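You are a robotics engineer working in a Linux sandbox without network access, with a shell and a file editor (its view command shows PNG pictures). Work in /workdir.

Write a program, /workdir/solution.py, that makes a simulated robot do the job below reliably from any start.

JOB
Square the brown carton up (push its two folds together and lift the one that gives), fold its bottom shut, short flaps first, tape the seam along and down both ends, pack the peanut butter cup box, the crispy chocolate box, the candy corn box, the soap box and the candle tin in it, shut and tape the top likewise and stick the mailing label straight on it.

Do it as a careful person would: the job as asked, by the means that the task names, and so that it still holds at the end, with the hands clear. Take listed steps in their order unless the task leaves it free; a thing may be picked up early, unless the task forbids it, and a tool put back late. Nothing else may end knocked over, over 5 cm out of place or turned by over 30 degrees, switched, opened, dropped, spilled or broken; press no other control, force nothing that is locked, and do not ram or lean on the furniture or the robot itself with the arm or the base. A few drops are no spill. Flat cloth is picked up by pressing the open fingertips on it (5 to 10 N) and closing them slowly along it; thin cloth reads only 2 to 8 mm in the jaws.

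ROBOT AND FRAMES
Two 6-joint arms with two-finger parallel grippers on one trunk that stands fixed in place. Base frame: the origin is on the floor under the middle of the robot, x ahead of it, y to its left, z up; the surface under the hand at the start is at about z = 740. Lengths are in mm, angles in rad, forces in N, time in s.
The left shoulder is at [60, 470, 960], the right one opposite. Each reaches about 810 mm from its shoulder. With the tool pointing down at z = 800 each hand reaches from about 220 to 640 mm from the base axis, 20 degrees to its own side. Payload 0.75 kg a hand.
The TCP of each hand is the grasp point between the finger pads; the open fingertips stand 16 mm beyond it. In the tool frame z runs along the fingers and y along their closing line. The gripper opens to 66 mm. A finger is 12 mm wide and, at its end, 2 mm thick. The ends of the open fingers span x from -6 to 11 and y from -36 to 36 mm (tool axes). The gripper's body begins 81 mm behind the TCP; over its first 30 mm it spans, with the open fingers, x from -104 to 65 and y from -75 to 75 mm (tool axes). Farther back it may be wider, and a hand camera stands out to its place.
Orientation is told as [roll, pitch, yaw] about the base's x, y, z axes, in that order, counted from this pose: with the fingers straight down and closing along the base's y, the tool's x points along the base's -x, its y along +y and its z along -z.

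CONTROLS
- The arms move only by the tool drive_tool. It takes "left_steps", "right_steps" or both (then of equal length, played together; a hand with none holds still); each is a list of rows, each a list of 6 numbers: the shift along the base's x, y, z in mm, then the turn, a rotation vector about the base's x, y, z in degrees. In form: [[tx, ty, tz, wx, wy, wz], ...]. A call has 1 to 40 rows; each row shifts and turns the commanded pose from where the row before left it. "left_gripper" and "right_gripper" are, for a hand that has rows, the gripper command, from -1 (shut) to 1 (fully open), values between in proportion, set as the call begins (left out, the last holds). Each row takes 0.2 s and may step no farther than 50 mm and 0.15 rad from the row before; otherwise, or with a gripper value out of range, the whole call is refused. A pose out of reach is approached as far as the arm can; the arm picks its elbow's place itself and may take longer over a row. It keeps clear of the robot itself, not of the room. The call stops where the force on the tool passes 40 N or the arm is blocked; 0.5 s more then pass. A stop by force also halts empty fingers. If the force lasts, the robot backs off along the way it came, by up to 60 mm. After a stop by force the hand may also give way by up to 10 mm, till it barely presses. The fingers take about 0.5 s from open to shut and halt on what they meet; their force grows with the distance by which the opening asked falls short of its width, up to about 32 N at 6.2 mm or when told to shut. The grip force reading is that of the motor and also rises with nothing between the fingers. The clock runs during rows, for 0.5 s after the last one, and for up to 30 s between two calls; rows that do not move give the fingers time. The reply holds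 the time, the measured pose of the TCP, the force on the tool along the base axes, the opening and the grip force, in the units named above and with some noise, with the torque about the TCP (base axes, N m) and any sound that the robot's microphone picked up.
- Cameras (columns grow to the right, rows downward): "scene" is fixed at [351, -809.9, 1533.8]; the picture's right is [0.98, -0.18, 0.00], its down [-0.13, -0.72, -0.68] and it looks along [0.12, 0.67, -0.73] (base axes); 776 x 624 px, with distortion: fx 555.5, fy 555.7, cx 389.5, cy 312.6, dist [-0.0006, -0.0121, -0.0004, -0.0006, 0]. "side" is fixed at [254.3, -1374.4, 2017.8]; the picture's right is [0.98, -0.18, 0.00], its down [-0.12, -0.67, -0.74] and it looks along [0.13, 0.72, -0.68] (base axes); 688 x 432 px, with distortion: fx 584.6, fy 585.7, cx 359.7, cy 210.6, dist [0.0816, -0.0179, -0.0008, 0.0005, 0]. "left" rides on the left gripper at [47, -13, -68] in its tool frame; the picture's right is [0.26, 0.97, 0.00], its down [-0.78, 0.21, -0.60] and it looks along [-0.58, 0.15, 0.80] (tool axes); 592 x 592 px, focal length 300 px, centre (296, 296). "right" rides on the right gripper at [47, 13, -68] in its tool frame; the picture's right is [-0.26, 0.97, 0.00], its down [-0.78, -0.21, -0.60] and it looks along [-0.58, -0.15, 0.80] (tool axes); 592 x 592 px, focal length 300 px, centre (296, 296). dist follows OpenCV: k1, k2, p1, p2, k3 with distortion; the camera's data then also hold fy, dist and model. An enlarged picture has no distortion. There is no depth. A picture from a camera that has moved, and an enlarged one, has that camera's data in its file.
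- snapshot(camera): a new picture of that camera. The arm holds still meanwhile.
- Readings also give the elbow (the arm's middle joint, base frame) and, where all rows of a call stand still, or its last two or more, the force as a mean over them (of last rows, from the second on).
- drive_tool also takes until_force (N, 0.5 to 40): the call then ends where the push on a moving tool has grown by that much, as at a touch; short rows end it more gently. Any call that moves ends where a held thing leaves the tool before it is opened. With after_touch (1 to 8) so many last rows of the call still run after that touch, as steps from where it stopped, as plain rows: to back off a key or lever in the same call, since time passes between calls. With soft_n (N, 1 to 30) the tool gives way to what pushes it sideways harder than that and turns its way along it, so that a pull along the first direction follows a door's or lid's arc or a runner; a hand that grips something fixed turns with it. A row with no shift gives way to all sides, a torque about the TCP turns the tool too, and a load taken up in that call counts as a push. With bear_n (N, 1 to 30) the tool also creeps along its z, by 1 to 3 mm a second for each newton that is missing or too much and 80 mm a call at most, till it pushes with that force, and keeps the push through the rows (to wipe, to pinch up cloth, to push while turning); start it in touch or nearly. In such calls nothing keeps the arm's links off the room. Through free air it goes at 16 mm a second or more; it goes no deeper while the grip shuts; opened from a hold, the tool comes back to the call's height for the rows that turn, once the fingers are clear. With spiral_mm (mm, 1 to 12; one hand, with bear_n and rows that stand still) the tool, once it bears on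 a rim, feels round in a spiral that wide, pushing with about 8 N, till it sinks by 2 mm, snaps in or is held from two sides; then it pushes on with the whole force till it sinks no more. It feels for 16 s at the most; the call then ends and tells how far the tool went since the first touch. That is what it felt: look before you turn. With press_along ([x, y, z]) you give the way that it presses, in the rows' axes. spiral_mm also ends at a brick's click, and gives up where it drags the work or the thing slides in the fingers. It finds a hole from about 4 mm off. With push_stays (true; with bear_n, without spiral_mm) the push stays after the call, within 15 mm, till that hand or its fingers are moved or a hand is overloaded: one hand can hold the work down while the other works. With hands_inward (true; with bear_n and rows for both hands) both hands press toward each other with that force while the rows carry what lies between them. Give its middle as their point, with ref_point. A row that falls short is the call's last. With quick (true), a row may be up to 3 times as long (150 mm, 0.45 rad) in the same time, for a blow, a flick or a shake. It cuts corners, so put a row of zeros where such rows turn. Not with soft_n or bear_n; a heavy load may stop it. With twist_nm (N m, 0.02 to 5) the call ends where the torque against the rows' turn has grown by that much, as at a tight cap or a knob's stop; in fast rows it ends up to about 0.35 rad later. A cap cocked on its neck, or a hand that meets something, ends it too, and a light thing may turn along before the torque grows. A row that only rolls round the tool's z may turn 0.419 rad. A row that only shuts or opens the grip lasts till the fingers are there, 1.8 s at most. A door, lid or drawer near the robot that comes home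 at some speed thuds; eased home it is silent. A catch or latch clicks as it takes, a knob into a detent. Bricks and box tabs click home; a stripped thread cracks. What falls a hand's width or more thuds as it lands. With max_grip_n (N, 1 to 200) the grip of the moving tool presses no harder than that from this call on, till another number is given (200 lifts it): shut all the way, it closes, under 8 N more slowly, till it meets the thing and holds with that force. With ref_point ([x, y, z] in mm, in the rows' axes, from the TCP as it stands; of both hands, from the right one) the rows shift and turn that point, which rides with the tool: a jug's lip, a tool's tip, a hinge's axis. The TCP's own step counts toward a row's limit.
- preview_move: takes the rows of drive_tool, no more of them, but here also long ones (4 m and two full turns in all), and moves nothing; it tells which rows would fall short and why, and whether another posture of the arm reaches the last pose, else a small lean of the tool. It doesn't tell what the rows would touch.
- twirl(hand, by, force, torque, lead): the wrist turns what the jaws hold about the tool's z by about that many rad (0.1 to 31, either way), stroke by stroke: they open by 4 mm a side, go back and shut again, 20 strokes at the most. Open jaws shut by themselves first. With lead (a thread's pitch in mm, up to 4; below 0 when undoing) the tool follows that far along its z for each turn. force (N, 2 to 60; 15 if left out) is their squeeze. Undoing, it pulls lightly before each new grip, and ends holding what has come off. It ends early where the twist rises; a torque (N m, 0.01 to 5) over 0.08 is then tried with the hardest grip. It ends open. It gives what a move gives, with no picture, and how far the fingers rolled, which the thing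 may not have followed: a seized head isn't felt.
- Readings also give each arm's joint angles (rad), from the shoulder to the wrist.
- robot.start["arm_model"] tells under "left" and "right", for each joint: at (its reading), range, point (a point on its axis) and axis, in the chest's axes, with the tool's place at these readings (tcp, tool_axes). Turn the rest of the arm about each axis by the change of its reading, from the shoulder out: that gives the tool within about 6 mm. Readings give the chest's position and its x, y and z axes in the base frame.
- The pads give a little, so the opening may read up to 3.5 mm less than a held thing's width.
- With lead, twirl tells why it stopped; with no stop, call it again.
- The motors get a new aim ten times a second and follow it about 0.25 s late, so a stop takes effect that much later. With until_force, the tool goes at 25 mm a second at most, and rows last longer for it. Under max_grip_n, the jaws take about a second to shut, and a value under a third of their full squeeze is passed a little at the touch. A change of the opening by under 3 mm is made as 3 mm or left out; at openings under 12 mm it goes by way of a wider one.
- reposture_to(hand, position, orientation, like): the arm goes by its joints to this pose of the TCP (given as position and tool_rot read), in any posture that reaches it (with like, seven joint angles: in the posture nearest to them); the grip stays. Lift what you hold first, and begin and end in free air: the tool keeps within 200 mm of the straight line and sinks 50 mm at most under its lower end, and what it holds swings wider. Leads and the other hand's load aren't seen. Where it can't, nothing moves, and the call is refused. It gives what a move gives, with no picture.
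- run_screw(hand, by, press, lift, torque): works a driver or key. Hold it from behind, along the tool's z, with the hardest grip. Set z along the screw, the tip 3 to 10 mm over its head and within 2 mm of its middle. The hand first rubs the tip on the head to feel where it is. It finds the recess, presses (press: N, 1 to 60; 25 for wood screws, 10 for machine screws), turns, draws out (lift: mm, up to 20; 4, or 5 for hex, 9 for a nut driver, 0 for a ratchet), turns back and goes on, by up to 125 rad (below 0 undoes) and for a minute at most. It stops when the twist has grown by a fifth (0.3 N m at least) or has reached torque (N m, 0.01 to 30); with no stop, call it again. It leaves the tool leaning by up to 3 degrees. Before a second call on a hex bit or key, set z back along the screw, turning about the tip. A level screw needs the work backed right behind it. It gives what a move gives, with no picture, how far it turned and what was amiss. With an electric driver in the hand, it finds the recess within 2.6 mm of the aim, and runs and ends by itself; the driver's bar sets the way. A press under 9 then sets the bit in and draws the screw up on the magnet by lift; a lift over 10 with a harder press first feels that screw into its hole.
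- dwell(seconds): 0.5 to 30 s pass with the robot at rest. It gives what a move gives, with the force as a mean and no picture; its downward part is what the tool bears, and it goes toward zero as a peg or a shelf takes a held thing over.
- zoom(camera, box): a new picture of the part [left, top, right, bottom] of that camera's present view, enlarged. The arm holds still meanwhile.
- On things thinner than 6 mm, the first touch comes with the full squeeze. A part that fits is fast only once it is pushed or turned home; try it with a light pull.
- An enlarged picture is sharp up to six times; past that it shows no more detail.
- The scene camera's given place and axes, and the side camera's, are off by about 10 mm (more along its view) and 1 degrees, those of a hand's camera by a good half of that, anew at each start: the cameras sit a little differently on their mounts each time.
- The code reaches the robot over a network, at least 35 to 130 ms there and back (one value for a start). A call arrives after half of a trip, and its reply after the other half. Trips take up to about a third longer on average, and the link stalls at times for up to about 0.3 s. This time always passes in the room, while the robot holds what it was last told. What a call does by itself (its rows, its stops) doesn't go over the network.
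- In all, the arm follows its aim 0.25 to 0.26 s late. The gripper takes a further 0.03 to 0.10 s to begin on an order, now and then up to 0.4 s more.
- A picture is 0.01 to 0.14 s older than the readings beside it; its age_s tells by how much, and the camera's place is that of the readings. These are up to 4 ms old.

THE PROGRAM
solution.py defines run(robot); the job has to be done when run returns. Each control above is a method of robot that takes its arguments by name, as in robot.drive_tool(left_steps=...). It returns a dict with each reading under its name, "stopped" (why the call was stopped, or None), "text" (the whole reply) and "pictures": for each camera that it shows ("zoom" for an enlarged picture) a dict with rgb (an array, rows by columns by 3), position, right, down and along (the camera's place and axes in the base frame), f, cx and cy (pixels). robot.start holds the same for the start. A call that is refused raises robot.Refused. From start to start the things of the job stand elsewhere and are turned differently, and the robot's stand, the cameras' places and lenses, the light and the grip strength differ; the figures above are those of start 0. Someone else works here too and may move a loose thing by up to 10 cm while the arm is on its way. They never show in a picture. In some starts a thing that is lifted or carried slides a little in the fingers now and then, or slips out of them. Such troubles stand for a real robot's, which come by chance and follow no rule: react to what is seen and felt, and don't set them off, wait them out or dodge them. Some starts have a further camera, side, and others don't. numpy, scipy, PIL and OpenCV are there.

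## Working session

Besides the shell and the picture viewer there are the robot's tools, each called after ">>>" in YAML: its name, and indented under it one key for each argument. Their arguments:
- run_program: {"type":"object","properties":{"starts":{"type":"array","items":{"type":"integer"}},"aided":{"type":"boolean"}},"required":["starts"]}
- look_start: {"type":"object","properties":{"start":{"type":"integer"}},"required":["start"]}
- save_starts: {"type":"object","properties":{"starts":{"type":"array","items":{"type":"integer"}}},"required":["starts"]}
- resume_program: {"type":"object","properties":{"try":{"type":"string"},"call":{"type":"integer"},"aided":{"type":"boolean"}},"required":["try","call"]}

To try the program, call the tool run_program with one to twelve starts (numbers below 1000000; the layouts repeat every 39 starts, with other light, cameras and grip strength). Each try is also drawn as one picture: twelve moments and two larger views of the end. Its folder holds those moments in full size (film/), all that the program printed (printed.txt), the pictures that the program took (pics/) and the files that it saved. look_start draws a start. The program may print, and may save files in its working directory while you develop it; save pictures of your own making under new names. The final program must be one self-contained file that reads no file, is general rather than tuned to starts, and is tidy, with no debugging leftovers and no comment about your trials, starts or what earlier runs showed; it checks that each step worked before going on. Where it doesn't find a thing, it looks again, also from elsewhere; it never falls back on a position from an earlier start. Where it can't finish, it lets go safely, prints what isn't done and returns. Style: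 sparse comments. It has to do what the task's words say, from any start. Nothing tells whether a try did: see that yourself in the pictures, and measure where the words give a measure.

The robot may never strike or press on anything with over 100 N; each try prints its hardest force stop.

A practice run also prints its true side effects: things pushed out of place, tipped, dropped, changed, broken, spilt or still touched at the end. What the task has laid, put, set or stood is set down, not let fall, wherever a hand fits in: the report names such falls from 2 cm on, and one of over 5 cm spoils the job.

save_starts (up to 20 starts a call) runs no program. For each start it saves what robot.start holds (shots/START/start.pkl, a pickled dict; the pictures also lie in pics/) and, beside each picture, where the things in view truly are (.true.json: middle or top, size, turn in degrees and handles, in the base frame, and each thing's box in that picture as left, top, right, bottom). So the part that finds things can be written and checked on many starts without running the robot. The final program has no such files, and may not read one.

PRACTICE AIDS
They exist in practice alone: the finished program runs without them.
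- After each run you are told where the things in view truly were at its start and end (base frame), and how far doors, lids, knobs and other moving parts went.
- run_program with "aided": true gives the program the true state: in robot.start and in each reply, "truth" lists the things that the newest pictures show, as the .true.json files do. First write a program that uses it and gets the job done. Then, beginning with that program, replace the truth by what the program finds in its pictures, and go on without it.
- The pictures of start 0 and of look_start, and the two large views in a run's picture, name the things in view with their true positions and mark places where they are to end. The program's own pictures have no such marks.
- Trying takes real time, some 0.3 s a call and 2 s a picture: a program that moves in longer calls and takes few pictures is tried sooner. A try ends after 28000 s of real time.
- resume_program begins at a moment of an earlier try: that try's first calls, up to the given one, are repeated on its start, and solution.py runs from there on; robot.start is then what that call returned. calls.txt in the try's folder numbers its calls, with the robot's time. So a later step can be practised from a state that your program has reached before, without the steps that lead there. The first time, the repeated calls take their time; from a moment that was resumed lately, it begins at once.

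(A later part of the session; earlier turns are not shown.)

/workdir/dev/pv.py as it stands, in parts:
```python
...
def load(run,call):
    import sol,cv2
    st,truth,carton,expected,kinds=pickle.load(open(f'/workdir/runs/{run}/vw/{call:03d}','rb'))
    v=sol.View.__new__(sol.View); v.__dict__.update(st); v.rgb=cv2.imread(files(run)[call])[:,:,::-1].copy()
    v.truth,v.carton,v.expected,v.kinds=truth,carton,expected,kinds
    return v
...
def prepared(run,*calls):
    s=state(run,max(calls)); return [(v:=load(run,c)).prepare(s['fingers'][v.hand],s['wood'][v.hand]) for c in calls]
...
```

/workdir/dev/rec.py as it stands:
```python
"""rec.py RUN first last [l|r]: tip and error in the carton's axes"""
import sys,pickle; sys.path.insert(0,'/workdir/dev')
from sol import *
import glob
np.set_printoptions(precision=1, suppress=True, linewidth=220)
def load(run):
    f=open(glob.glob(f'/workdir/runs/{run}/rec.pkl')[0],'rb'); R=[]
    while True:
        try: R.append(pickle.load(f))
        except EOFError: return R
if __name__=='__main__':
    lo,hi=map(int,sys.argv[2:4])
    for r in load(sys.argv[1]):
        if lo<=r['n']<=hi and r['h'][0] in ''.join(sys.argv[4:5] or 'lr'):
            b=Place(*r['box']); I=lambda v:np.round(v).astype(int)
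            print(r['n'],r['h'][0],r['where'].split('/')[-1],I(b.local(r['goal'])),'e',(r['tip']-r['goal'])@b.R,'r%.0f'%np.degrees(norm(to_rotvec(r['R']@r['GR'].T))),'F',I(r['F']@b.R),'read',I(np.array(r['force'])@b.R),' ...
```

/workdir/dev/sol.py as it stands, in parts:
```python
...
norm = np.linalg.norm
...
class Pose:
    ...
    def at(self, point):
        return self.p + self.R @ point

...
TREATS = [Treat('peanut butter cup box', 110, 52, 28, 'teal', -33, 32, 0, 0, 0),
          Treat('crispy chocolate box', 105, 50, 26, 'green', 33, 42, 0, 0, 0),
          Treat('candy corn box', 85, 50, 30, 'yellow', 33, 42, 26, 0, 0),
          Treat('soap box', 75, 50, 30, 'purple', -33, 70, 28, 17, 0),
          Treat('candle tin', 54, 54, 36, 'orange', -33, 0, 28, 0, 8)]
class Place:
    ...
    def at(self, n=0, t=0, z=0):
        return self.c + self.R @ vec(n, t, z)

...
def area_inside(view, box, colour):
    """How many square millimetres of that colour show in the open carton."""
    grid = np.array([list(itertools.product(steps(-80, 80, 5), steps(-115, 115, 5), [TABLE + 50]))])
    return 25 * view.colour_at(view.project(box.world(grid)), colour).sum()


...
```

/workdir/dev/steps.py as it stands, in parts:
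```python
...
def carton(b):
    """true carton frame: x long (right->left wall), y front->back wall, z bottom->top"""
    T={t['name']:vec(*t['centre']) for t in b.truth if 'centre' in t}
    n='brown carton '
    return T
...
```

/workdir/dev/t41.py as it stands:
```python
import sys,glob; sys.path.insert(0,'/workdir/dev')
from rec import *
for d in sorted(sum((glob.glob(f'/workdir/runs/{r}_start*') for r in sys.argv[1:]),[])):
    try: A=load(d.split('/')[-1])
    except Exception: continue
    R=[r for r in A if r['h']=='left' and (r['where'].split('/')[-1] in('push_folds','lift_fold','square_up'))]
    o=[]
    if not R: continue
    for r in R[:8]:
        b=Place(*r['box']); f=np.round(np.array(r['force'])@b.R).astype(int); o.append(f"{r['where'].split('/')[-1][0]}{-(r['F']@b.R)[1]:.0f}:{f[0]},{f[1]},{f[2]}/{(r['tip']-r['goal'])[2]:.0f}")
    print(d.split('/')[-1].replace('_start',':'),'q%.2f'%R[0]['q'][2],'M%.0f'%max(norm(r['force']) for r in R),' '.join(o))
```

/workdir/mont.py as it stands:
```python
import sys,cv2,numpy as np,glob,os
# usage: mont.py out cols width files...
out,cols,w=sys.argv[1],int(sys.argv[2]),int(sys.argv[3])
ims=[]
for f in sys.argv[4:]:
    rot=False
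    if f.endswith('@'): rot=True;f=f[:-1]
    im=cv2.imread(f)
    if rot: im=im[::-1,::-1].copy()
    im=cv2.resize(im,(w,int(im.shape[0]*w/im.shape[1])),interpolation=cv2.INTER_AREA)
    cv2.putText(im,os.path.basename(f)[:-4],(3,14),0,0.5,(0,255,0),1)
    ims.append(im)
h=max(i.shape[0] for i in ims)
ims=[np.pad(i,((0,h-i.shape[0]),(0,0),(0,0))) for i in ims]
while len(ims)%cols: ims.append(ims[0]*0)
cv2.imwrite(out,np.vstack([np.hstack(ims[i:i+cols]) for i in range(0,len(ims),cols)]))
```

>>> run_program:
  starts: [316,199,238,236,237,120,137,232]

```text
start 316: the program ran to its end; ended at 941 s after 533 calls; force stops 0; side effects: parcel cups was dropped, not set down; peanut butter cup box was let fall 21 cm into its place; picture: runs/136_start316/film.png
truly, at the start (base frame, mm): brown carton middle [389.0, 125.0, 742.0], turned -90.0 degrees; peanut butter cup box middle [398.0, 327.0, 760.0], turned 178.0 degrees; brown carton inside top [344.0, 125.0, 828.0], turned -90.0 degrees; crispy chocolate box middle [400.0, 420.0, 759.0], turned -180.0 degrees; candy corn box middle [533.0, 323.0, 761.0], turned 175.0 degrees; soap box middle [530.0, 416.0, 761.0], turned 178.0 degrees; candle tin middle [622.0, 376.0, 764.0], turned 88.0 degrees; mailing label middle [414.0, -419.0, 821.0], turned -90.0 degrees; brown carton back wall middle [389.0, -45.0, 752.0], turned to 178.0 degrees (shut 90.0, open 0.0); brown carton back bottom flap middle [295.0, -45.0, 752.0], turned to 0.0 degrees (shut 90.0, open 0.0); brown carton back top flap middle [483.0, -45.0, 752.0], turned to 0.0 degrees (shut 90.0, open 0.0); brown carton front bottom flap middle [295.0, 125.0, 742.0], turned to 0.0 degrees (shut 90.0, open 0.0); brown carton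 left wall middle [389.0, 160.0, 749.0], turned to 2.0 degrees (shut 90.0, open 0.0); brown carton left bottom flap middle [299.0, 160.0, 749.0], turned to 0.0 degrees (shut 90.0, open 0.0); brown carton front top flap middle [483.0, 125.0, 742.0], turned to 0.0 degrees (shut 90.0, open 0.0); brown carton left top flap middle [479.0, 160.0, 749.0], turned to 0.0 degrees (shut 90.0, open 0.0)
truly, at the end (base frame, mm): brown carton middle [443.0, 11.0, 792.0], turned -87.0 degrees; peanut butter cup box middle [313.0, 25.0, 760.0], turned -101.0 degrees; brown carton inside top [357.0, 6.0, 748.0], turned -87.0 degrees; crispy chocolate box middle [394.0, 39.0, 760.0], turned 93.0 degrees; candy corn box middle [393.0, 42.0, 788.0], turned 93.0 degrees; soap box middle [322.0, 67.0, 792.0], turned 92.0 degrees; candle tin middle [323.0, -3.0, 791.0], turned -6.0 degrees; mailing label middle [414.0, -419.0, 821.0], turned -90.0 degrees; brown carton left top flap middle [353.0, 87.0, 861.0], turned to 59.5 degrees (shut 90.0, open 0.0); brown carton back top flap middle [271.0, -5.0, 886.0], turned to 0.4 degrees (shut 90.0, open 0.0); brown carton right top flap middle [360.0, -76.0, 836.0], turned to 94.1 degrees (shut 90.0, open 0.0); brown carton front top flap middle [443.0, 11.0, 886.0], turned to 0.5 degrees (shut 90.0, open 0.0); brown carton right wall middle [364.0, -119.0, 792.0], turned to 87.8 degrees (shut 90.0, open 0.0); brown carton left wall middle [350.0, 124.0, 792.0], turned to 87.8 degrees (shut 90.0, open 0.0); brown carton back wall middle [270.0, -5.0, 792.0], turned to 92.2 degrees (shut 90.0, open 0.0); black tape gun middle [411.0, -278.0, 775.0], turned -1.0 degrees
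truly, parts that move: brown carton back wall turns from 90 (shut) to 0 (open) degrees: 178 at the start, 45 to 178 on the way, 92.2 at the end; brown carton back bottom flap turns from 90 (shut) to 0 (open) degrees: 0 at the start, 0 to 90.5 on the way, 90 at the end; brown carton back top flap turns from 90 (shut) to 0 (open) degrees: 0 at the start, -1.2 to 1.3 on the way, 0.4 at the end; brown carton front bottom flap turns from 90 (shut) to 0 (open) degrees: 0 at the start, 0 to 90.4 on the way, 90.2 at the end; brown carton left wall turns from 90 (shut) to 0 (open) degrees: 2 at the start, 2 to 135 on the way, 87.8 at the end; brown carton left bottom flap turns from 90 (shut) to 0 (open) degrees: 0 at the start, -0.7 to 154 on the way, 89.8 at the end; brown carton front top flap turns from 90 (shut) to 0 (open) degrees: 0 at the start, -0.2 to 1.9 on the way, 0.5 at the end; brown carton left top flap turns from 90 (shut) to 0 (open) degrees: 0 at the start, -0.7 to 100.2 on the way, 59.5 at the end
Trying to pack the peanut butter cup box: let go on purpose
Trying to pack the candy corn box: let go on purpose
Trying to pack the candle tin: let go on purpose

start 199: the program ran to its end; ended at 947 s after 557 calls; force stops 1, the hardest at 41 N; side effects: parcel cups was dropped, not set down; peanut butter cup box was let fall 21 cm into its place; soap box was let fall 2 cm into its place; candle tin was let fall 3 cm into its place; picture: runs/136_start199/film.png
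truly, at the start (base frame, mm): brown carton middle [389.0, 125.0, 742.0], turned -90.0 degrees; peanut butter cup box middle [398.0, 327.0, 760.0], turned 178.0 degrees; brown carton inside top [344.0, 125.0, 828.0], turned -90.0 degrees; crispy chocolate box middle [400.0, 420.0, 759.0], turned -180.0 degrees; candy corn box middle [533.0, 323.0, 761.0], turned 175.0 degrees; soap box middle [530.0, 416.0, 761.0], turned 178.0 degrees; candle tin middle [622.0, 376.0, 764.0], turned 88.0 degrees; mailing label middle [414.0, -419.0, 821.0], turned -90.0 degrees; brown carton back wall middle [389.0, -45.0, 752.0], turned to 178.0 degrees (shut 90.0, open 0.0); brown carton back bottom flap middle [295.0, -45.0, 752.0], turned to 0.0 degrees (shut 90.0, open 0.0); brown carton back top flap middle [483.0, -45.0, 752.0], turned to 0.0 degrees (shut 90.0, open 0.0); brown carton front bottom flap middle [295.0, 125.0, 742.0], turned to 0.0 degrees (shut 90.0, open 0.0); brown carton left wall middle [389.0, 160.0, 749.0], turned to 2.0 degrees (shut 90.0, open 0.0); brown carton left bottom flap middle [299.0, 160.0, 749.0], turned to 0.0 degrees (shut 90.0, open 0.0); treat board middle [494.0, 369.0, 743.0], turned 88.0 degrees; brown carton front top flap middle [483.0, 125.0, 742.0], turned to 0.0 degrees (shut 90.0, open 0.0)
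truly, at the end (base frame, mm): brown carton middle [436.0, 25.0, 792.0], turned -90.0 degrees; peanut butter cup box middle [343.0, 64.0, 761.0], turned -97.0 degrees; brown carton inside top [349.0, 26.0, 748.0], turned -90.0 degrees; crispy chocolate box middle [398.0, 59.0, 760.0], turned 79.0 degrees; candy corn box middle [390.0, 65.0, 789.0], turned 91.0 degrees; soap box middle [293.0, 87.0, 772.0], turned 86.0 degrees; candle tin middle [285.0, 21.0, 770.0], turned 76.0 degrees; mailing label middle [414.0, -419.0, 821.0], turned -90.0 degrees; brown carton left top flap middle [351.0, 106.0, 859.0], turned to 62.9 degrees (shut 90.0, open 0.0); brown carton right top flap middle [347.0, -56.0, 838.0], turned to 91.8 degrees (shut 90.0, open 0.0); brown carton back top flap middle [263.0, 20.0, 886.0], turned to 0.7 degrees (shut 90.0, open 0.0); brown carton right wall middle [348.0, -99.0, 792.0], turned to 87.8 degrees (shut 90.0, open 0.0); brown carton front top flap middle [435.0, 25.0, 886.0], turned to 0.5 degrees (shut 90.0, open 0.0); brown carton left wall middle [350.0, 144.0, 792.0], turned to 87.8 degrees (shut 90.0, open 0.0); brown carton back wall middle [262.0, 20.0, 792.0], turned to 92.2 degrees (shut 90.0, open 0.0); brown carton right bottom flap middle [347.0, -56.0, 746.0], turned to 90.5 degrees (shut 90.0, open 0.0)
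truly, parts that move: brown carton back wall turns from 90 (shut) to 0 (open) degrees: 178 at the start, 45 to 178 on the way, 92.2 at the end; brown carton back bottom flap turns from 90 (shut) to 0 (open) degrees: 0 at the start, 0 to 90.5 on the way, 90 at the end; brown carton back top flap turns from 90 (shut) to 0 (open) degrees: 0 at the start, -1.9 to 0.7 on the way, 0.7 at the end; brown carton front bottom flap turns from 90 (shut) to 0 (open) degrees: 0 at the start, 0 to 90.5 on the way, 90 at the end; brown carton left wall turns from 90 (shut) to 0 (open) degrees: 2 at the start, 2 to 135 on the way, 87.8 at the end; brown carton left bottom flap turns from 90 (shut) to 0 (open) degrees: 0 at the start, 0 to 155.1 on the way, 89.7 at the end; brown carton front top flap turns from 90 (shut) to 0 (open) degrees: 0 at the start, -0.4 to 1.9 on the way, 0.5 at the end; brown carton left top flap turns from 90 (shut) to 0 (open) degrees: 0 at the start, -0.4 to 105.6 on the way, 62.9 at the end
Trying to pack the peanut butter cup box: let go on purpose
Trying to pack the crispy chocolate box: stopped in row 4 (left hand): the force on the tool passed its limit at 41 N (the readings are from after the stop); the commanded pose is now the measured one
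Trying to pack the candy corn box: let go on purpose
Trying to pack the candle tin: stopped in row 5 (left hand): the held thing left the tool; the commanded pose is now the measured one

start 238: the program ran to its end; ended at 961 s after 569 calls; force stops 0; side effects: parcel crispy was dropped, not set down; crispy chocolate box was let fall 20 cm into its place; picture: runs/136_start238/film.png
truly, at the start (base frame, mm): brown carton middle [389.0, 125.0, 742.0], turned -90.0 degrees; peanut butter cup box middle [398.0, 327.0, 760.0], turned 178.0 degrees; brown carton inside top [344.0, 125.0, 828.0], turned -90.0 degrees; crispy chocolate box middle [400.0, 420.0, 759.0], turned -180.0 degrees; candy corn box middle [533.0, 323.0, 761.0], turned 175.0 degrees; soap box middle [530.0, 416.0, 761.0], turned 178.0 degrees; candle tin middle [622.0, 375.0, 764.0], turned 88.0 degrees; mailing label middle [414.0, -419.0, 821.0], turned -90.0 degrees; brown carton back bottom flap middle [295.0, -45.0, 752.0], turned to 0.0 degrees (shut 90.0, open 0.0); brown carton right bottom flap middle [299.0, -80.0, 745.0], turned to -0.0 degrees (shut 90.0, open 0.0); brown carton back wall middle [389.0, -45.0, 752.0], turned to 178.0 degrees (shut 90.0, open 0.0); treat board middle [494.0, 369.0, 743.0], turned 88.0 degrees; brown carton front bottom flap middle [295.0, 125.0, 742.0], turned to 0.0 degrees (shut 90.0, open 0.0); brown carton right wall middle [389.0, -80.0, 745.0], turned to 2.0 degrees (shut 90.0, open 0.0); brown carton left bottom flap middle [299.0, 160.0, 749.0], turned to 0.0 degrees (shut 90.0, open 0.0); brown carton left wall middle [389.0, 160.0, 749.0], turned to 2.0 degrees (shut 90.0, open 0.0)
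truly, at the end (base frame, mm): brown carton middle [457.0, 18.0, 792.0], turned -90.0 degrees; peanut butter cup box middle [333.0, 44.0, 761.0], turned 91.0 degrees; brown carton inside top [370.0, 17.0, 748.0], turned -90.0 degrees; crispy chocolate box middle [411.0, 61.0, 760.0], turned 94.0 degrees; candy corn box middle [405.0, 54.0, 788.0], turned 92.0 degrees; soap box middle [334.0, 78.0, 792.0], turned 90.0 degrees; candle tin middle [335.0, 7.0, 791.0], turned -8.0 degrees; mailing label middle [414.0, -419.0, 821.0], turned -90.0 degrees; brown carton left top flap middle [371.0, 98.0, 860.0], turned to 61.0 degrees (shut 90.0, open 0.0); brown carton back top flap middle [284.0, 11.0, 886.0], turned to 0.6 degrees (shut 90.0, open 0.0); brown carton right top flap middle [369.0, -65.0, 836.0], turned to 93.9 degrees (shut 90.0, open 0.0); brown carton right wall middle [370.0, -108.0, 792.0], turned to 87.8 degrees (shut 90.0, open 0.0); brown carton front top flap middle [456.0, 18.0, 886.0], turned to 0.5 degrees (shut 90.0, open 0.0); brown carton left wall middle [370.0, 136.0, 792.0], turned to 87.8 degrees (shut 90.0, open 0.0); brown carton back wall middle [283.0, 11.0, 792.0], turned to 92.2 degrees (shut 90.0, open 0.0); black tape gun middle [409.0, -277.0, 775.0], turned 0.0 degrees
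truly, parts that move: brown carton back bottom flap turns from 90 (shut) to 0 (open) degrees: 0 at the start, 0 to 90.5 on the way, 90 at the end; brown carton right bottom flap turns from 90 (shut) to 0 (open) degrees: -0 at the start, -0.1 to 156.7 on the way, 91.5 at the end; brown carton back wall turns from 90 (shut) to 0 (open) degrees: 178 at the start, 45 to 178 on the way, 92.2 at the end; brown carton front bottom flap turns from 90 (shut) to 0 (open) degrees: 0 at the start, 0 to 90.5 on the way, 90.2 at the end; brown carton right wall turns from 90 (shut) to 0 (open) degrees: 2 at the start, 2 to 135 on the way, 87.8 at the end; brown carton left bottom flap turns from 90 (shut) to 0 (open) degrees: 0 at the start, -0.3 to 156.3 on the way, 89.8 at the end; brown carton left wall turns from 90 (shut) to 0 (open) degrees: 2 at the start, 2 to 135 on the way, 87.8 at the end; brown carton left top flap turns from 90 (shut) to 0 (open) degrees: 0 at the start, -0.3 to 102.5 on the way, 61 at the end
Trying to pack the peanut butter cup box: let go on purpose
Trying to pack the crispy chocolate box: let go on purpose
Trying to pack the soap box: let go on purpose
Trying to pack the candle tin: let go on purpose

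start 236: the program ran to its end; ended at 1060 s after 636 calls; force stops 0; side effects: parcel crispy was dropped, not set down; crispy chocolate box was let fall 20 cm into its place; picture: runs/136_start236/film.png
truly, at the start (base frame, mm): brown carton middle [442.0, 1.0, 742.0], turned -102.0 degrees; peanut butter cup box middle [337.0, 436.0, 760.0], turned 96.0 degrees; brown carton inside top [399.0, 10.0, 828.0], turned -102.0 degrees; crispy chocolate box middle [430.0, 445.0, 759.0], turned 98.0 degrees; candy corn box middle [350.0, 302.0, 761.0], turned 93.0 degrees; soap box middle [442.0, 316.0, 761.0], turned 96.0 degrees; candle tin middle [413.0, 219.0, 764.0], turned 6.0 degrees; mailing label middle [490.0, -537.0, 821.0], turned -79.0 degrees; brown carton back bottom flap middle [314.0, -145.0, 752.0], turned to 0.0 degrees (shut 90.0, open 0.0); brown carton front bottom flap middle [351.0, 21.0, 742.0], turned to 0.0 degrees (shut 90.0, open 0.0); brown carton back wall middle [406.0, -165.0, 752.0], turned to 178.0 degrees (shut 90.0, open 0.0); brown carton left bottom flap middle [362.0, 54.0, 749.0], turned to 0.0 degrees (shut 90.0, open 0.0); brown carton right bottom flap middle [311.0, -181.0, 745.0], turned to -0.0 degrees (shut 90.0, open 0.0); brown carton left wall middle [450.0, 35.0, 749.0], turned to 2.0 degrees (shut 90.0, open 0.0); brown carton right wall middle [399.0, -200.0, 745.0], turned to 2.0 degrees (shut 90.0, open 0.0); brown carton back top flap middle [498.0, -185.0, 752.0], turned to 0.0 degrees (shut 90.0, open 0.0)
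truly, at the end (base frame, mm): brown carton middle [454.0, 15.0, 792.0], turned -90.0 degrees; peanut butter cup box middle [334.0, 45.0, 761.0], turned 91.0 degrees; brown carton inside top [368.0, 15.0, 748.0], turned -90.0 degrees; crispy chocolate box middle [420.0, 60.0, 760.0], turned 91.0 degrees; candy corn box middle [409.0, 56.0, 788.0], turned 91.0 degrees; soap box middle [335.0, 86.0, 790.0], turned 92.0 degrees; candle tin middle [337.0, 16.0, 793.0], turned -118.0 degrees; mailing label middle [490.0, -537.0, 821.0], turned -79.0 degrees; brown carton left top flap middle [369.0, 96.0, 860.0], turned to 61.6 degrees (shut 90.0, open 0.0); brown carton right top flap middle [366.0, -67.0, 837.0], turned to 93.4 degrees (shut 90.0, open 0.0); brown carton back top flap middle [281.0, 9.0, 886.0], turned to 0.6 degrees (shut 90.0, open 0.0); brown carton right wall middle [368.0, -110.0, 792.0], turned to 87.8 degrees (shut 90.0, open 0.0); brown carton front top flap middle [454.0, 15.0, 886.0], turned to 0.1 degrees (shut 90.0, open 0.0); brown carton left wall middle [367.0, 134.0, 792.0], turned to 87.8 degrees (shut 90.0, open 0.0); brown carton back wall middle [281.0, 9.0, 792.0], turned to 92.2 degrees (shut 90.0, open 0.0); brown carton right bottom flap middle [366.0, -67.0, 747.0], turned to 91.4 degrees (shut 90.0, open 0.0)
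truly, parts that move: brown carton back bottom flap turns from 90 (shut) to 0 (open) degrees: 0 at the start, 0 to 90.5 on the way, 90.1 at the end; brown carton front bottom flap turns from 90 (shut) to 0 (open) degrees: 0 at the start, 0 to 90.5 on the way, 90.2 at the end; brown carton back wall turns from 90 (shut) to 0 (open) degrees: 178 at the start, 45 to 178 on the way, 92.2 at the end; brown carton left bottom flap turns from 90 (shut) to 0 (open) degrees: 0 at the start, -1.3 to 156.8 on the way, 89.8 at the end; brown carton right bottom flap turns from 90 (shut) to 0 (open) degrees: -0 at the start, -1.4 to 156.6 on the way, 91.4 at the end; brown carton left wall turns from 90 (shut) to 0 (open) degrees: 2 at the start, 2 to 135 on the way, 87.8 at the end; brown carton right wall turns from 90 (shut) to 0 (open) degrees: 2 at the start, 2 to 135 on the way, 87.8 at the end; brown carton back top flap turns from 90 (shut) to 0 (open) degrees: 0 at the start, 0 to 0.9 on the way, 0.6 at the end
Trying to square the carton up: stopped in row 5 (left hand): the held thing left the tool; the commanded pose is now the measured one
Trying to pack the peanut butter cup box: let go on purpose
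Trying to pack the crispy chocolate box: let go on purpose
Trying to pack the soap box: let go on purpose
Trying to pack the candle tin: let go on purpose

start 237: the program ran to its end; ended at 1041 s after 609 calls; force stops 0; side effects: parcel crispy was dropped, not set down; crispy chocolate box was let fall 20 cm into its place; picture: runs/136_start237/film.png
truly, at the start (base frame, mm): brown carton middle [460.0, 84.0, 742.0], turned -97.0 degrees; peanut butter cup box middle [536.0, 355.0, 760.0], turned -151.0 degrees; brown carton inside top [416.0, 89.0, 829.0], turned -97.0 degrees; crispy chocolate box middle [491.0, 436.0, 759.0], turned -149.0 degrees; candy corn box middle [654.0, 421.0, 761.0], turned -154.0 degrees; soap box middle [604.0, 500.0, 761.0], turned -151.0 degrees; candle tin middle [704.0, 512.0, 764.0], turned 119.0 degrees; mailing label middle [482.0, -419.0, 821.0], turned -88.0 degrees; brown carton back bottom flap middle [347.0, -74.0, 752.0], turned to 0.0 degrees (shut 90.0, open 0.0); brown carton right bottom flap middle [347.0, -109.0, 745.0], turned to -0.0 degrees (shut 90.0, open 0.0); brown carton back wall middle [440.0, -85.0, 752.0], turned to 178.0 degrees (shut 90.0, open 0.0); brown carton right wall middle [436.0, -120.0, 745.0], turned to 2.0 degrees (shut 90.0, open 0.0); brown carton front bottom flap middle [367.0, 95.0, 742.0], turned to 0.0 degrees (shut 90.0, open 0.0); brown carton left bottom flap middle [375.0, 129.0, 749.0], turned to 0.0 degrees (shut 90.0, open 0.0); brown carton left wall middle [464.0, 119.0, 749.0], turned to 2.0 degrees (shut 90.0, open 0.0); brown carton back top flap middle [534.0, -96.0, 752.0], turned to 0.0 degrees (shut 90.0, open 0.0)
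truly, at the end (base frame, mm): brown carton middle [447.0, 24.0, 792.0], turned -89.0 degrees; peanut butter cup box middle [325.0, 50.0, 761.0], turned 92.0 degrees; brown carton inside top [361.0, 23.0, 748.0], turned -89.0 degrees; crispy chocolate box middle [412.0, 69.0, 760.0], turned -91.0 degrees; candy corn box middle [399.0, 67.0, 788.0], turned 91.0 degrees; soap box middle [324.0, 84.0, 792.0], turned 91.0 degrees; candle tin middle [327.0, 17.0, 791.0], turned 3.0 degrees; mailing label middle [482.0, -419.0, 821.0], turned -88.0 degrees; brown carton left top flap middle [361.0, 105.0, 861.0], turned to 59.6 degrees (shut 90.0, open 0.0); brown carton back top flap middle [274.0, 16.0, 886.0], turned to 0.3 degrees (shut 90.0, open 0.0); brown carton right top flap middle [360.0, -59.0, 836.0], turned to 94.6 degrees (shut 90.0, open 0.0); brown carton right wall middle [362.0, -102.0, 792.0], turned to 87.8 degrees (shut 90.0, open 0.0); brown carton front top flap middle [447.0, 24.0, 886.0], turned to 0.5 degrees (shut 90.0, open 0.0); brown carton left wall middle [359.0, 142.0, 792.0], turned to 87.8 degrees (shut 90.0, open 0.0); brown carton back wall middle [274.0, 16.0, 792.0], turned to 92.2 degrees (shut 90.0, open 0.0); brown carton right bottom flap middle [360.0, -59.0, 746.0], turned to 90.0 degrees (shut 90.0, open 0.0)
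truly, parts that move: brown carton back bottom flap turns from 90 (shut) to 0 (open) degrees: 0 at the start, 0 to 90.6 on the way, 90 at the end; brown carton right bottom flap turns from 90 (shut) to 0 (open) degrees: -0 at the start, -0.4 to 154.2 on the way, 90 at the end; brown carton back wall turns from 90 (shut) to 0 (open) degrees: 178 at the start, 45 to 178 on the way, 92.2 at the end; brown carton right wall turns from 90 (shut) to 0 (open) degrees: 2 at the start, 2 to 135 on the way, 87.8 at the end; brown carton front bottom flap turns from 90 (shut) to 0 (open) degrees: 0 at the start, 0 to 90.6 on the way, 90.2 at the end; brown carton left bottom flap turns from 90 (shut) to 0 (open) degrees: 0 at the start, -1.6 to 156.7 on the way, 89.8 at the end; brown carton left wall turns from 90 (shut) to 0 (open) degrees: 2 at the start, 2 to 135 on the way, 87.8 at the end; brown carton back top flap turns from 90 (shut) to 0 (open) degrees: 0 at the start, 0 to 1.2 on the way, 0.3 at the end
Trying to pack the peanut butter cup box: let go on purpose
Trying to pack the crispy chocolate box: let go on purpose
Trying to pack the soap box: let go on purpose
Trying to pack the candle tin: let go on purpose

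start 120: the program ran to its end; ended at 948 s after 531 calls; force stops 0; side effects: parcel corn was dropped, not set down; parcel crispy was dropped, not set down; candy corn box was let fall 18 cm into its place; picture: runs/136_start120/film.png
truly, at the start (base frame, mm): brown carton middle [460.0, 84.0, 742.0], turned -97.0 degrees; peanut butter cup box middle [536.0, 355.0, 760.0], turned -151.0 degrees; brown carton inside top [416.0, 89.0, 829.0], turned -97.0 degrees; crispy chocolate box middle [491.0, 436.0, 759.0], turned -149.0 degrees; candy corn box middle [654.0, 421.0, 761.0], turned -154.0 degrees; soap box middle [604.0, 500.0, 761.0], turned -151.0 degrees; candle tin middle [704.0, 512.0, 764.0], turned 119.0 degrees; mailing label middle [482.0, -419.0, 821.0], turned -88.0 degrees; brown carton back bottom flap middle [347.0, -74.0, 752.0], turned to 0.0 degrees (shut 90.0, open 0.0); brown carton right bottom flap middle [347.0, -109.0, 745.0], turned to -0.0 degrees (shut 90.0, open 0.0); brown carton front bottom flap middle [367.0, 95.0, 742.0], turned to 0.0 degrees (shut 90.0, open 0.0); brown carton back wall middle [440.0, -85.0, 752.0], turned to 178.0 degrees (shut 90.0, open 0.0); brown carton left bottom flap middle [375.0, 129.0, 749.0], turned to 0.0 degrees (shut 90.0, open 0.0); brown carton right wall middle [436.0, -120.0, 745.0], turned to 2.0 degrees (shut 90.0, open 0.0); brown carton left wall middle [464.0, 119.0, 749.0], turned to 2.0 degrees (shut 90.0, open 0.0); brown carton back top flap middle [534.0, -96.0, 752.0], turned to 0.0 degrees (shut 90.0, open 0.0)
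truly, at the end (base frame, mm): brown carton middle [447.0, 18.0, 792.0], turned -89.0 degrees; peanut butter cup box middle [326.0, 44.0, 761.0], turned 92.0 degrees; brown carton inside top [360.0, 16.0, 748.0], turned -89.0 degrees; crispy chocolate box middle [401.0, 367.0, 765.0], turned 73.0 degrees; candy corn box middle [412.0, 62.0, 762.0], turned 96.0 degrees; soap box middle [325.0, 79.0, 790.0], turned -88.0 degrees; candle tin middle [335.0, 60.0, 823.0], turned 29.0 degrees; mailing label middle [482.0, -419.0, 821.0], turned -88.0 degrees; brown carton left top flap middle [360.0, 101.0, 866.0], turned to 50.8 degrees (shut 90.0, open 0.0); brown carton back top flap middle [274.0, 9.0, 886.0], turned to 0.4 degrees (shut 90.0, open 0.0); brown carton right top flap middle [360.0, -66.0, 839.0], turned to 89.7 degrees (shut 90.0, open 0.0); brown carton right wall middle [362.0, -109.0, 792.0], turned to 87.8 degrees (shut 90.0, open 0.0); brown carton front top flap middle [447.0, 18.0, 886.0], turned to 0.5 degrees (shut 90.0, open 0.0); brown carton left wall middle [358.0, 135.0, 792.0], turned to 87.8 degrees (shut 90.0, open 0.0); brown carton back wall middle [274.0, 9.0, 792.0], turned to 92.2 degrees (shut 90.0, open 0.0); brown carton right bottom flap middle [360.0, -66.0, 746.0], turned to 89.9 degrees (shut 90.0, open 0.0)
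truly, parts that move: brown carton back bottom flap turns from 90 (shut) to 0 (open) degrees: 0 at the start, 0 to 90.4 on the way, 90 at the end; brown carton right bottom flap turns from 90 (shut) to 0 (open) degrees: -0 at the start, -0.3 to 153.9 on the way, 89.9 at the end; brown carton front bottom flap turns from 90 (shut) to 0 (open) degrees: 0 at the start, 0 to 90.4 on the way, 90.2 at the end; brown carton back wall turns from 90 (shut) to 0 (open) degrees: 178 at the start, 45 to 178 on the way, 92.2 at the end; brown carton left bottom flap turns from 90 (shut) to 0 (open) degrees: 0 at the start, -0.4 to 154.2 on the way, 89.7 at the end; brown carton right wall turns from 90 (shut) to 0 (open) degrees: 2 at the start, 2 to 135 on the way, 87.8 at the end; brown carton left wall turns from 90 (shut) to 0 (open) degrees: 2 at the start, 2 to 135 on the way, 87.8 at the end; brown carton back top flap turns from 90 (shut) to 0 (open) degrees: 0 at the start, 0 to 0.8 on the way, 0.4 at the end
Trying to pack the crispy chocolate box: let go on purpose
Trying to pack the candy corn box: let go on purpose
Trying to pack the soap box: let go on purpose
Trying to pack the candle tin: let go on purpose

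start 137: the program ran to its end; ended at 969 s after 568 calls; force stops 7, the hardest at 45 N; side effects: parcel cups was dropped, not set down; peanut butter cup box was let fall 20 cm into its place; picture: runs/136_start137/film.png
truly, at the start (base frame, mm): brown carton middle [473.0, 14.0, 742.0], turned -93.0 degrees; peanut butter cup box middle [462.0, 267.0, 760.0], turned -91.0 degrees; brown carton inside top [429.0, 16.0, 828.0], turned -93.0 degrees; crispy chocolate box middle [369.0, 269.0, 759.0], turned -89.0 degrees; candy corn box middle [464.0, 402.0, 761.0], turned -94.0 degrees; soap box middle [371.0, 399.0, 761.0], turned -91.0 degrees; candle tin middle [411.0, 491.0, 764.0], turned 179.0 degrees; mailing label middle [452.0, -552.0, 821.0], turned -95.0 degrees; brown carton front bottom flap middle [380.0, 19.0, 742.0], turned to 0.0 degrees (shut 90.0, open 0.0); brown carton left bottom flap middle [385.0, 54.0, 749.0], turned to 0.0 degrees (shut 90.0, open 0.0); brown carton back bottom flap middle [370.0, -150.0, 752.0], turned to 0.0 degrees (shut 90.0, open 0.0); brown carton left wall middle [475.0, 49.0, 749.0], turned to 2.0 degrees (shut 90.0, open 0.0); brown carton back wall middle [463.0, -156.0, 752.0], turned to 178.0 degrees (shut 90.0, open 0.0); brown carton right wall middle [461.0, -191.0, 745.0], turned to 2.0 degrees (shut 90.0, open 0.0); brown carton front top flap middle [567.0, 8.0, 742.0], turned to 0.0 degrees (shut 90.0, open 0.0); brown carton left top flap middle [565.0, 44.0, 749.0], turned to 0.0 degrees (shut 90.0, open 0.0)
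truly, at the end (base frame, mm): brown carton middle [449.0, 32.0, 792.0], turned -85.0 degrees; peanut butter cup box middle [395.0, 14.0, 761.0], turned 95.0 degrees; brown carton inside top [362.0, 24.0, 748.0], turned -85.0 degrees; crispy chocolate box middle [389.0, 278.0, 759.0], turned -30.0 degrees; candy corn box middle [464.0, 402.0, 761.0], turned -94.0 degrees; soap box middle [371.0, 399.0, 761.0], turned -91.0 degrees; candle tin middle [411.0, 491.0, 764.0], turned 179.0 degrees; mailing label middle [452.0, -552.0, 821.0], turned -95.0 degrees; brown carton left top flap middle [352.0, 143.0, 882.0], turned to -0.2 degrees (shut 90.0, open 0.0); brown carton right top flap middle [373.0, -100.0, 882.0], turned to 0.3 degrees (shut 90.0, open 0.0); brown carton back top flap middle [277.0, 10.0, 886.0], turned to 0.6 degrees (shut 90.0, open 0.0); brown carton front top flap middle [449.0, 32.0, 886.0], turned to 0.1 degrees (shut 90.0, open 0.0); brown carton left wall middle [352.0, 142.0, 792.0], turned to 87.8 degrees (shut 90.0, open 0.0); brown carton right wall middle [373.0, -100.0, 792.0], turned to 87.8 degrees (shut 90.0, open 0.0); brown carton back wall middle [277.0, 10.0, 792.0], turned to 92.2 degrees (shut 90.0, open 0.0); brown carton left bottom flap middle [357.0, 100.0, 745.0], turned to 89.7 degrees (shut 90.0, open 0.0)
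truly, parts that move: brown carton front bottom flap turns from 90 (shut) to 0 (open) degrees: 0 at the start, 0 to 90.5 on the way, 90 at the end; brown carton left bottom flap turns from 90 (shut) to 0 (open) degrees: 0 at the start, -0.8 to 154.2 on the way, 89.7 at the end; brown carton back bottom flap turns from 90 (shut) to 0 (open) degrees: 0 at the start, 0 to 90.5 on the way, 90 at the end; brown carton left wall turns from 90 (shut) to 0 (open) degrees: 2 at the start, 2 to 135 on the way, 87.8 at the end; brown carton back wall turns from 90 (shut) to 0 (open) degrees: 178 at the start, 45 to 178 on the way, 92.2 at the end; brown carton right wall turns from 90 (shut) to 0 (open) degrees: 2 at the start, 2 to 135 on the way, 87.8 at the end; brown carton front top flap turns from 90 (shut) to 0 (open) degrees: 0 at the start, 0 to 1.5 on the way, 0.1 at the end; brown carton left top flap turns from 90 (shut) to 0 (open) degrees: 0 at the start, -0.2 to 1.2 on the way, -0.2 at the end
Trying to pack the peanut butter cup box: let go on purpose
Trying to pack the crispy chocolate box: stopped in row 4 (left hand): the force on the tool passed its limit at 43 N (the readings are from after the stop); the commanded pose is now the measured one
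Trying to pack the crispy chocolate box: stopped in row 4 (left hand): the force on the tool passed its limit at 44 N (the readings are from after the stop); the commanded pose is now the measured one
Trying to pack the crispy chocolate box: stopped in row 4 (left hand): the force on the tool passed its limit at 44 N (the readings are from after the stop); the commanded pose is now the measured one
Trying to pack the crispy chocolate box: stopped in row 4 (left hand): the force on the tool passed its limit at 44 N (the readings are from after the stop); the commanded pose is now the measured one
Trying to pack the crispy chocolate box: stopped in row 4 (left hand): the force on the tool passed its limit at 45 N (the readings are from after the stop); the commanded pose is now the measured one
Trying to pack the crispy chocolate box: stopped in row 4 (left hand): the force on the tool passed its limit at 44 N (the readings are from after the stop); the commanded pose is now the measured one
Trying to pack the crispy chocolate box: stopped in row 4 (left hand): the force on the tool passed its limit at 43 N (the readings are from after the stop); the commanded pose is now the measured one

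start 232: the program ran to its end; ended at 934 s after 540 calls; force stops 0; side effects: parcel crispy was dropped, not set down; crispy chocolate box was let fall 18 cm into its place; picture: runs/136_start232/film.png
truly, at the start (base frame, mm): brown carton middle [389.0, 125.0, 742.0], turned -90.0 degrees; peanut butter cup box middle [607.0, 482.0, 760.0], turned -5.0 degrees; brown carton inside top [344.0, 125.0, 828.0], turned -90.0 degrees; crispy chocolate box middle [600.0, 390.0, 759.0], turned -3.0 degrees; candy corn box middle [473.0, 493.0, 761.0], turned -8.0 degrees; soap box middle [470.0, 400.0, 761.0], turned -5.0 degrees; candle tin middle [380.0, 446.0, 764.0], turned -95.0 degrees; mailing label middle [414.0, -419.0, 821.0], turned -90.0 degrees; brown carton back wall middle [389.0, -45.0, 752.0], turned to 178.0 degrees (shut 90.0, open 0.0); brown carton back bottom flap middle [295.0, -45.0, 752.0], turned to 0.0 degrees (shut 90.0, open 0.0); brown carton right bottom flap middle [299.0, -80.0, 745.0], turned to -0.0 degrees (shut 90.0, open 0.0); brown carton back top flap middle [483.0, -45.0, 752.0], turned to 0.0 degrees (shut 90.0, open 0.0); brown carton front bottom flap middle [295.0, 125.0, 742.0], turned to 0.0 degrees (shut 90.0, open 0.0); brown carton right top flap middle [479.0, -80.0, 745.0], turned to -0.0 degrees (shut 90.0, open 0.0); brown carton left wall middle [389.0, 160.0, 749.0], turned to 2.0 degrees (shut 90.0, open 0.0); brown carton left bottom flap middle [299.0, 160.0, 749.0], turned to 0.0 degrees (shut 90.0, open 0.0)
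truly, at the end (base frame, mm): brown carton middle [453.0, 19.0, 792.0], turned -91.0 degrees; peanut butter cup box middle [335.0, 46.0, 761.0], turned -91.0 degrees; brown carton inside top [366.0, 20.0, 748.0], turned -91.0 degrees; crispy chocolate box middle [415.0, 63.0, 760.0], turned -88.0 degrees; candy corn box middle [408.0, 56.0, 788.0], turned -91.0 degrees; soap box middle [336.0, 83.0, 792.0], turned -93.0 degrees; candle tin middle [336.0, 13.0, 791.0], turned 155.0 degrees; mailing label middle [414.0, -419.0, 821.0], turned -90.0 degrees; brown carton left top flap middle [369.0, 101.0, 860.0], turned to 61.1 degrees (shut 90.0, open 0.0); brown carton right top flap middle [363.0, -62.0, 837.0], turned to 93.2 degrees (shut 90.0, open 0.0); brown carton back top flap middle [280.0, 15.0, 886.0], turned to 0.4 degrees (shut 90.0, open 0.0); brown carton right wall middle [364.0, -105.0, 792.0], turned to 87.8 degrees (shut 90.0, open 0.0); brown carton front top flap middle [453.0, 19.0, 886.0], turned to 0.1 degrees (shut 90.0, open 0.0); brown carton left wall middle [368.0, 139.0, 792.0], turned to 87.8 degrees (shut 90.0, open 0.0); brown carton back wall middle [279.0, 15.0, 792.0], turned to 92.2 degrees (shut 90.0, open 0.0); black tape gun middle [407.0, -278.0, 775.0], turned 0.0 degrees
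truly, parts that move: brown carton back wall turns from 90 (shut) to 0 (open) degrees: 178 at the start, 45 to 178 on the way, 92.2 at the end; brown carton back bottom flap turns from 90 (shut) to 0 (open) degrees: 0 at the start, 0 to 90.5 on the way, 90 at the end; brown carton right bottom flap turns from 90 (shut) to 0 (open) degrees: -0 at the start, -0 to 155.9 on the way, 91 at the end; brown carton back top flap turns from 90 (shut) to 0 (open) degrees: 0 at the start, -1.1 to 1.5 on the way, 0.4 at the end; brown carton front bottom flap turns from 90 (shut) to 0 (open) degrees: 0 at the start, 0 to 90.5 on the way, 90.2 at the end; brown carton right top flap turns from 90 (shut) to 0 (open) degrees: -0 at the start, -0.1 to 153.2 on the way, 93.2 at the end; brown carton left wall turns from 90 (shut) to 0 (open) degrees: 2 at the start, 2 to 135 on the way, 87.8 at the end; brown carton left bottom flap turns from 90 (shut) to 0 (open) degrees: 0 at the start, -0.2 to 155.2 on the way, 89.8 at the end
Trying to pack the peanut butter cup box: let go on purpose
Trying to pack the crispy chocolate box: let go on purpose
Trying to pack the soap box: let go on purpose
Trying to pack the candle tin: let go on purpose
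```

```bash
cd /workdir && for s in 316 199 238 236 237 120 137 232; do echo "== $s"; grep -E "inside|DRAWN|areas|STOP|END|drops" runs/136_start$s/log.txt | cut -c1-130 | tr '\n' ';' | sed 's/  */ /g'; echo; done; ./py dev/t41.py 136
```

```text
== 316
 drops {0: -30, 2: 55, 4: 45}; inside True; areas [4084, 2793, 70, 375, 510]; inside False; DRAWN gap 66 -> 121 (484.9, 185.7) turned -40.0 (547.8, 190.0) turned -40.5; areas [3929, 388, 3894, 294, 566]; areas [1407, 1246, 3742, 1573, 262]; inside False; DRAWN gap 28 -> 126 (460.4, 156.3) turned 0.0 (551.6, 194.7) turned 0.0; areas [357, 416, 3809, 2427, 2908];END until 533;
== 199
 drops {0: -30, 2: 55, 4: 45}; inside True; STOP 308 pack/stow/stow stopped in row 4 (left hand): the force on the tool passed its limit at 41 N (the readings are from afte; inside False; areas [3301, 3049, 117, 432, 568]; inside False; DRAWN gap 52 -> 120 (473.7, 194.2) turned -42.2 (550.9, 195.3) turned -42.6; areas [1419, 858, 2636, 385, 394]; areas [1756, 2312, 1981, 873, 221]; STOP 497 pack/stow stopped in row 5 (left hand): the held thing left the tool; the commanded pose is now the measured one; inside False; areas [2118, 1818, 2748, 1041, 1407];END until 557;
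== 238
 drops {0: 60, 1: -200, 3: 45, 4: 70}; inside False; DRAWN gap 86 -> 118 (487.6, 224.4) turned -51.5 (555.6, 202.2) turned -49.6; areas [4142, 955, 55, 370, 227]; inside True; areas [3875, 573, 3430, 258, 516]; inside False; DRAWN gap 58 -> 114 (455.7, 204.0) turned -38.6 (549.7, 207.5) turned -38.7; areas [1197, 838, 3196, 1855, 446]; inside False; DRAWN gap 37 -> 124 (475.3, 176.5) turned 0.0 (550.9, 223.8) turned 0.0; areas [14, 328, 3566, 2648, 3021];END until 569;
== 236
 drops {0: 60, 1: -200, 3: 45, 4: 70}; STOP 70 square_up/pick stopped in row 5 (left hand): the held thing left the tool; the commanded pose is now the measured one; inside False; DRAWN gap 62 -> 203 (395.9, 203.6) turned 95.7 (565.9, 309.4) turned 66.0; areas [1661, 1445, 45, 420, 211]; inside True; areas [1601, 1348, 3896, 357, 728]; inside False; DRAWN gap 57 -> 202 (411.6, 200.5) turned 96.6 (561.2, 312.5) turned 98.1; areas [126, 1089, 4006, 1646, 694]; inside False; DRAWN gap 59 -> 140 (501.6, 172.1) turned 0.0 (568.1, 218.8) turned 0.0; areas [14, 438, 4151, 1335, 2309];END until 636;
== 237
 drops {0: 60, 1: -200, 3: 45, 4: 70}; inside False; DRAWN gap 74 -> 144 (484.6, 211.4) turned -24.6 (406.2, 287.5) turned -24.6; areas [1908, 1464, 69, 370, 337]; inside True; areas [2153, 1264, 4308, 308, 662]; inside False; DRAWN gap 59 -> 145 (472.0, 200.2) turned -34.9 (417.4, 289.1) turned -35.0; areas [165, 1156, 4278, 1517, 580]; inside False; DRAWN gap 29 -> 127 (447.7, 173.5) turned 0.0 (434.4, 271.2) turned 0.0; areas [25, 348, 4471, 2447, 3008];END until 609;
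== 120
 drops {1: 40, 2: -200, 3: 80, 4: -200}; areas [1782, 1590, 56, 367, 342]; inside True; inside True; inside False; DRAWN gap 91 -> 140 (542.8, 133.8) turned -36.3 (435.9, 285.3) turned -35.8; areas [200, 948, 3878, 4173, 545]; inside True;END until 531;
== 137
 drops {0: -30, 2: 55, 4: 45}; inside True; STOP 298 pack/stow/stow stopped in row 4 (left hand): the force on the tool passed its limit at 43 N (the readings are from afte; inside False; STOP 340 pack/stow/stow stopped in row 4 (left hand): the force on the tool passed its limit at 44 N (the readings are from afte; inside False; STOP 381 pack/stow/stow stopped in row 4 (left hand): the force on the tool passed its limit at 44 N (the readings are from afte; inside False; STOP 424 pack/stow/stow stopped in row 4 (left hand): the force on the tool passed its limit at 44 N (the readings are from afte; inside False; STOP 466 pack/stow/stow stopped in row 4 (left hand): the force on the tool passed its limit at 45 N (the readings are from afte; inside False; STOP 509 pack/stow/stow stopped in row 4 (left hand): the force on the tool passed its limit at 44 N (the readings are from afte; inside False; STOP 549 pack/stow/stow stopped in row 4 (left hand): the force on the tool passed its limit at 43 N (the readings are from afte;END ['pack the crispy chocolate box', 'pack the candy corn box', 'pack the soap box', 'pack the candle tin', "fold the top's short;
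== 232
 drops {0: 60, 1: -200, 3: 45, 4: 70}; inside False; DRAWN gap 52 -> 134 (480.9, 189.9) turned -56.9 (506.9, 268.2) turned -56.5; areas [2415, 1222, 53, 484, 192]; inside True; areas [2028, 1252, 3500, 323, 463]; inside False; DRAWN gap 51 -> 143 (425.5, 194.4) turned -48.6 (361.3, 286.2) turned -48.9; areas [608, 1144, 3059, 1892, 292]; inside False; DRAWN gap 57 -> 127 (389.4, 200.6) turned 0.0 (388.8, 270.2) turned 0.0; areas [54, 432, 3535, 2580, 2970];END until 540;
136:120 q2.06 M20 p-0:-5,5,7/0 p4:-5,10,10/0 p4:-1,6,1/0 p14:-1,19,4/0 l10:2,12,-4/-0 s9:1,10,-4/-2 s9:1,12,-6/-1 s4:1,1,-1/-1
136:137 q1.72 M24 p-0:-4,3,3/0 p4:-3,8,5/-1 p13:-5,22,10/0 l10:-1,12,1/-1 s9:2,10,-5/-2 s9:2,9,-4/-0 s4:-1,1,0/-1 s-0:1,0,-2/-2
136:199 q2.46 M27 p-0:-2,4,5/1 p4:-9,19,17/0 p4:-1,9,0/0 p14:-2,19,3/1 l10:1,13,-2/1 s9:2,10,-4/-2 s9:3,10,-5/-1 s9:2,9,-5/-1
136:232 q2.08 M26 p-0:-4,2,3/0 p4:-6,9,9/-0 p13:-5,22,12/0 l10:0,11,1/-0 s9:1,12,-4/-2 s9:1,12,-1/-1 s4:1,0,0/-1 s-0:0,0,-3/1
136:236 q2.10 M24 p-0:-5,7,9/1 p-0:-4,6,10/1 p4:-3,7,7/1 p14:-3,20,13/1 l10:2,8,1/0 s9:2,8,-5/-2 s9:2,7,-5/-1 s4:0,0,0/-1
136:237 q2.03 M27 p-0:-8,6,12/2 p-0:-10,8,17/1 p-0:-12,10,21/2 p-0:-11,10,22/1 p4:-7,12,17/2 p4:-1,8,6/1 p14:-4,21,10/1 l10:-2,14,3/1
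136:238 q2.47 M20 p-0:-4,8,10/0 p4:-4,12,10/-0 p4:-1,8,3/0 p14:-1,20,2/0 l10:0,13,-2/-0 s9:0,11,-6/-3 s9:2,11,-5/-2 s9:3,11,-5/0
136:316 q2.50 M32 p-0:-2,0,2/0 p4:-2,7,5/0 p13:-6,27,16/-0 l10:0,13,-1/-1 s9:0,12,-6/-2 s9:3,11,-6/-1 s4:-1,0,0/-0 s-0:0,-2,-3/0
```

```bash
cd /workdir && sed -n 1,12p src/c2_vision.py; cat > dev/t43.py <<'E'
import sys,glob,re,pickle,os; sys.path.insert(0,'/workdir/dev')
from sol import *
F=[]
for d in sorted(glob.glob(f'/workdir/runs/{sys.argv[1]}_start*')):
    k=0
    for f in sorted(glob.glob(d+'/vw/[0-9][0-9][0-9]')):
        v,_,c,_,_=pickle.load(open(f,'rb'))
        if c.shape=='upright' and v['hand']=='left' and norm(v['tool'].p[:2]-c.place.at(0,42)[:2])<45 and v['tool'].p[2]>930:
            k+=1
            if k<=int(sys.argv[2]): F.append(f)
print(len(F)); pickle.dump(F,open('/tmp/F.pkl','wb'))
E
./py dev/t43.py 136 3; cat dev/pv.py
```

```text
# ---------------------------------------------------------------- cameras

# Logarithms of red to green, blue to green and brightness, each less that of the table.
PALETTE = {'wood': (0, 0, 0), 'grey': (-0.18, 0.27, 0), 'white': (-0.2, 0.33, 0.55), 'dark': (-0.19, 0.37, -0.9),
           'orange': (0.44, -0.42, -0.3), 'teal': (-0.9, 0.26, -0.55), 'green': (-0.31, 0.11, 0.21),
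           'yellow': (-0.01, -1.03, -0.17), 'purple': (-0.04, 0.72, -0.3)}
TINT_SPREAD = (0.15, 0.2, 0.42)
FINGERTIP = vec([-1, 33, 15.1], [9, 33, 15.1], [9, 34.5, 15.1], [-1, 34.5, 15.1])


22
"""pv.py RUN cols width call... : montage of the hand pictures of these calls -> v/a.png ; load(run,call) gives a View"""
import sys,os,pickle,glob,subprocess; sys.path.insert(0,'/workdir/dev')
def files(run):
    d=f'/workdir/runs/{run}'
    P=sorted(p for p in os.listdir(d+'/pics') if p.endswith(('left.png','right.png')) and not p.startswith('000'))
    V=sorted(int(v) for v in os.listdir(d+'/vw'))
    return {v:f'{d}/pics/{p}' for v,p in zip(V,P)}
def load(run,call):
    import sol,cv2
    st,truth,carton,expected,kinds=pickle.load(open(f'/workdir/runs/{run}/vw/{call:03d}','rb'))
    v=sol.View.__new__(sol.View); v.__dict__.update(st); v.rgb=cv2.imread(files(run)[call])[:,:,::-1].copy()
    v.truth,v.carton,v.expected,v.kinds=truth,carton,expected,kinds
    return v
def state(run,call=None):
    S=sorted(int(s) for s in os.listdir(f'/workdir/runs/{run}/st'))
    n=max(s for s in S if call is None or s<=call or s==S[min(1,len(S)-1)])
    return pickle.load(open(f'/workdir/runs/{run}/st/{n}','rb'))
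def prepared(run,*calls):
    s=state(run,max(calls)); return [(v:=load(run,c)).prepare(s['fingers'][v.hand],s['wood'][v.hand]) for c in calls]
if __name__=='__main__':
    F=files(sys.argv[1])
    if len(sys.argv)<3: print(list(F))
    else: subprocess.run(['python3','/workdir/mont.py','/workdir/v/a.png',sys.argv[2],sys.argv[3]]+[F[int(c)] for c in sys.argv[4:]])
```

```bash
cd /workdir && cat > dev/t44.py <<'E'
import sys,pickle; sys.path.insert(0,'/workdir/dev')
from sol import *
import pv
T=[]
for f in pickle.load(open('/tmp/F.pkl','rb')):
    run,c=f.split('/')[3],int(f[-3:]); v=pv.prepared(run,c)[0]; box=v.carton.place
    A=[int(area_inside(v,box,t.colour)) for t in TREATS]
    im=v.rgb[:330,60:540,::-1].copy(); cv2.putText(im,f'{run[9:]}/{c} {A}',(4,16),0,.55,(0,255,0),2); T.append(cv2.resize(im,(384,264)))
while len(T)%4: T.append(T[0]*0)
cv2.imwrite('/workdir/v/a.png',np.vstack([np.hstack(T[i:i+4]) for i in range(0,len(T),4)]))
E
./py dev/t44.py
```

```text
(no output)
```

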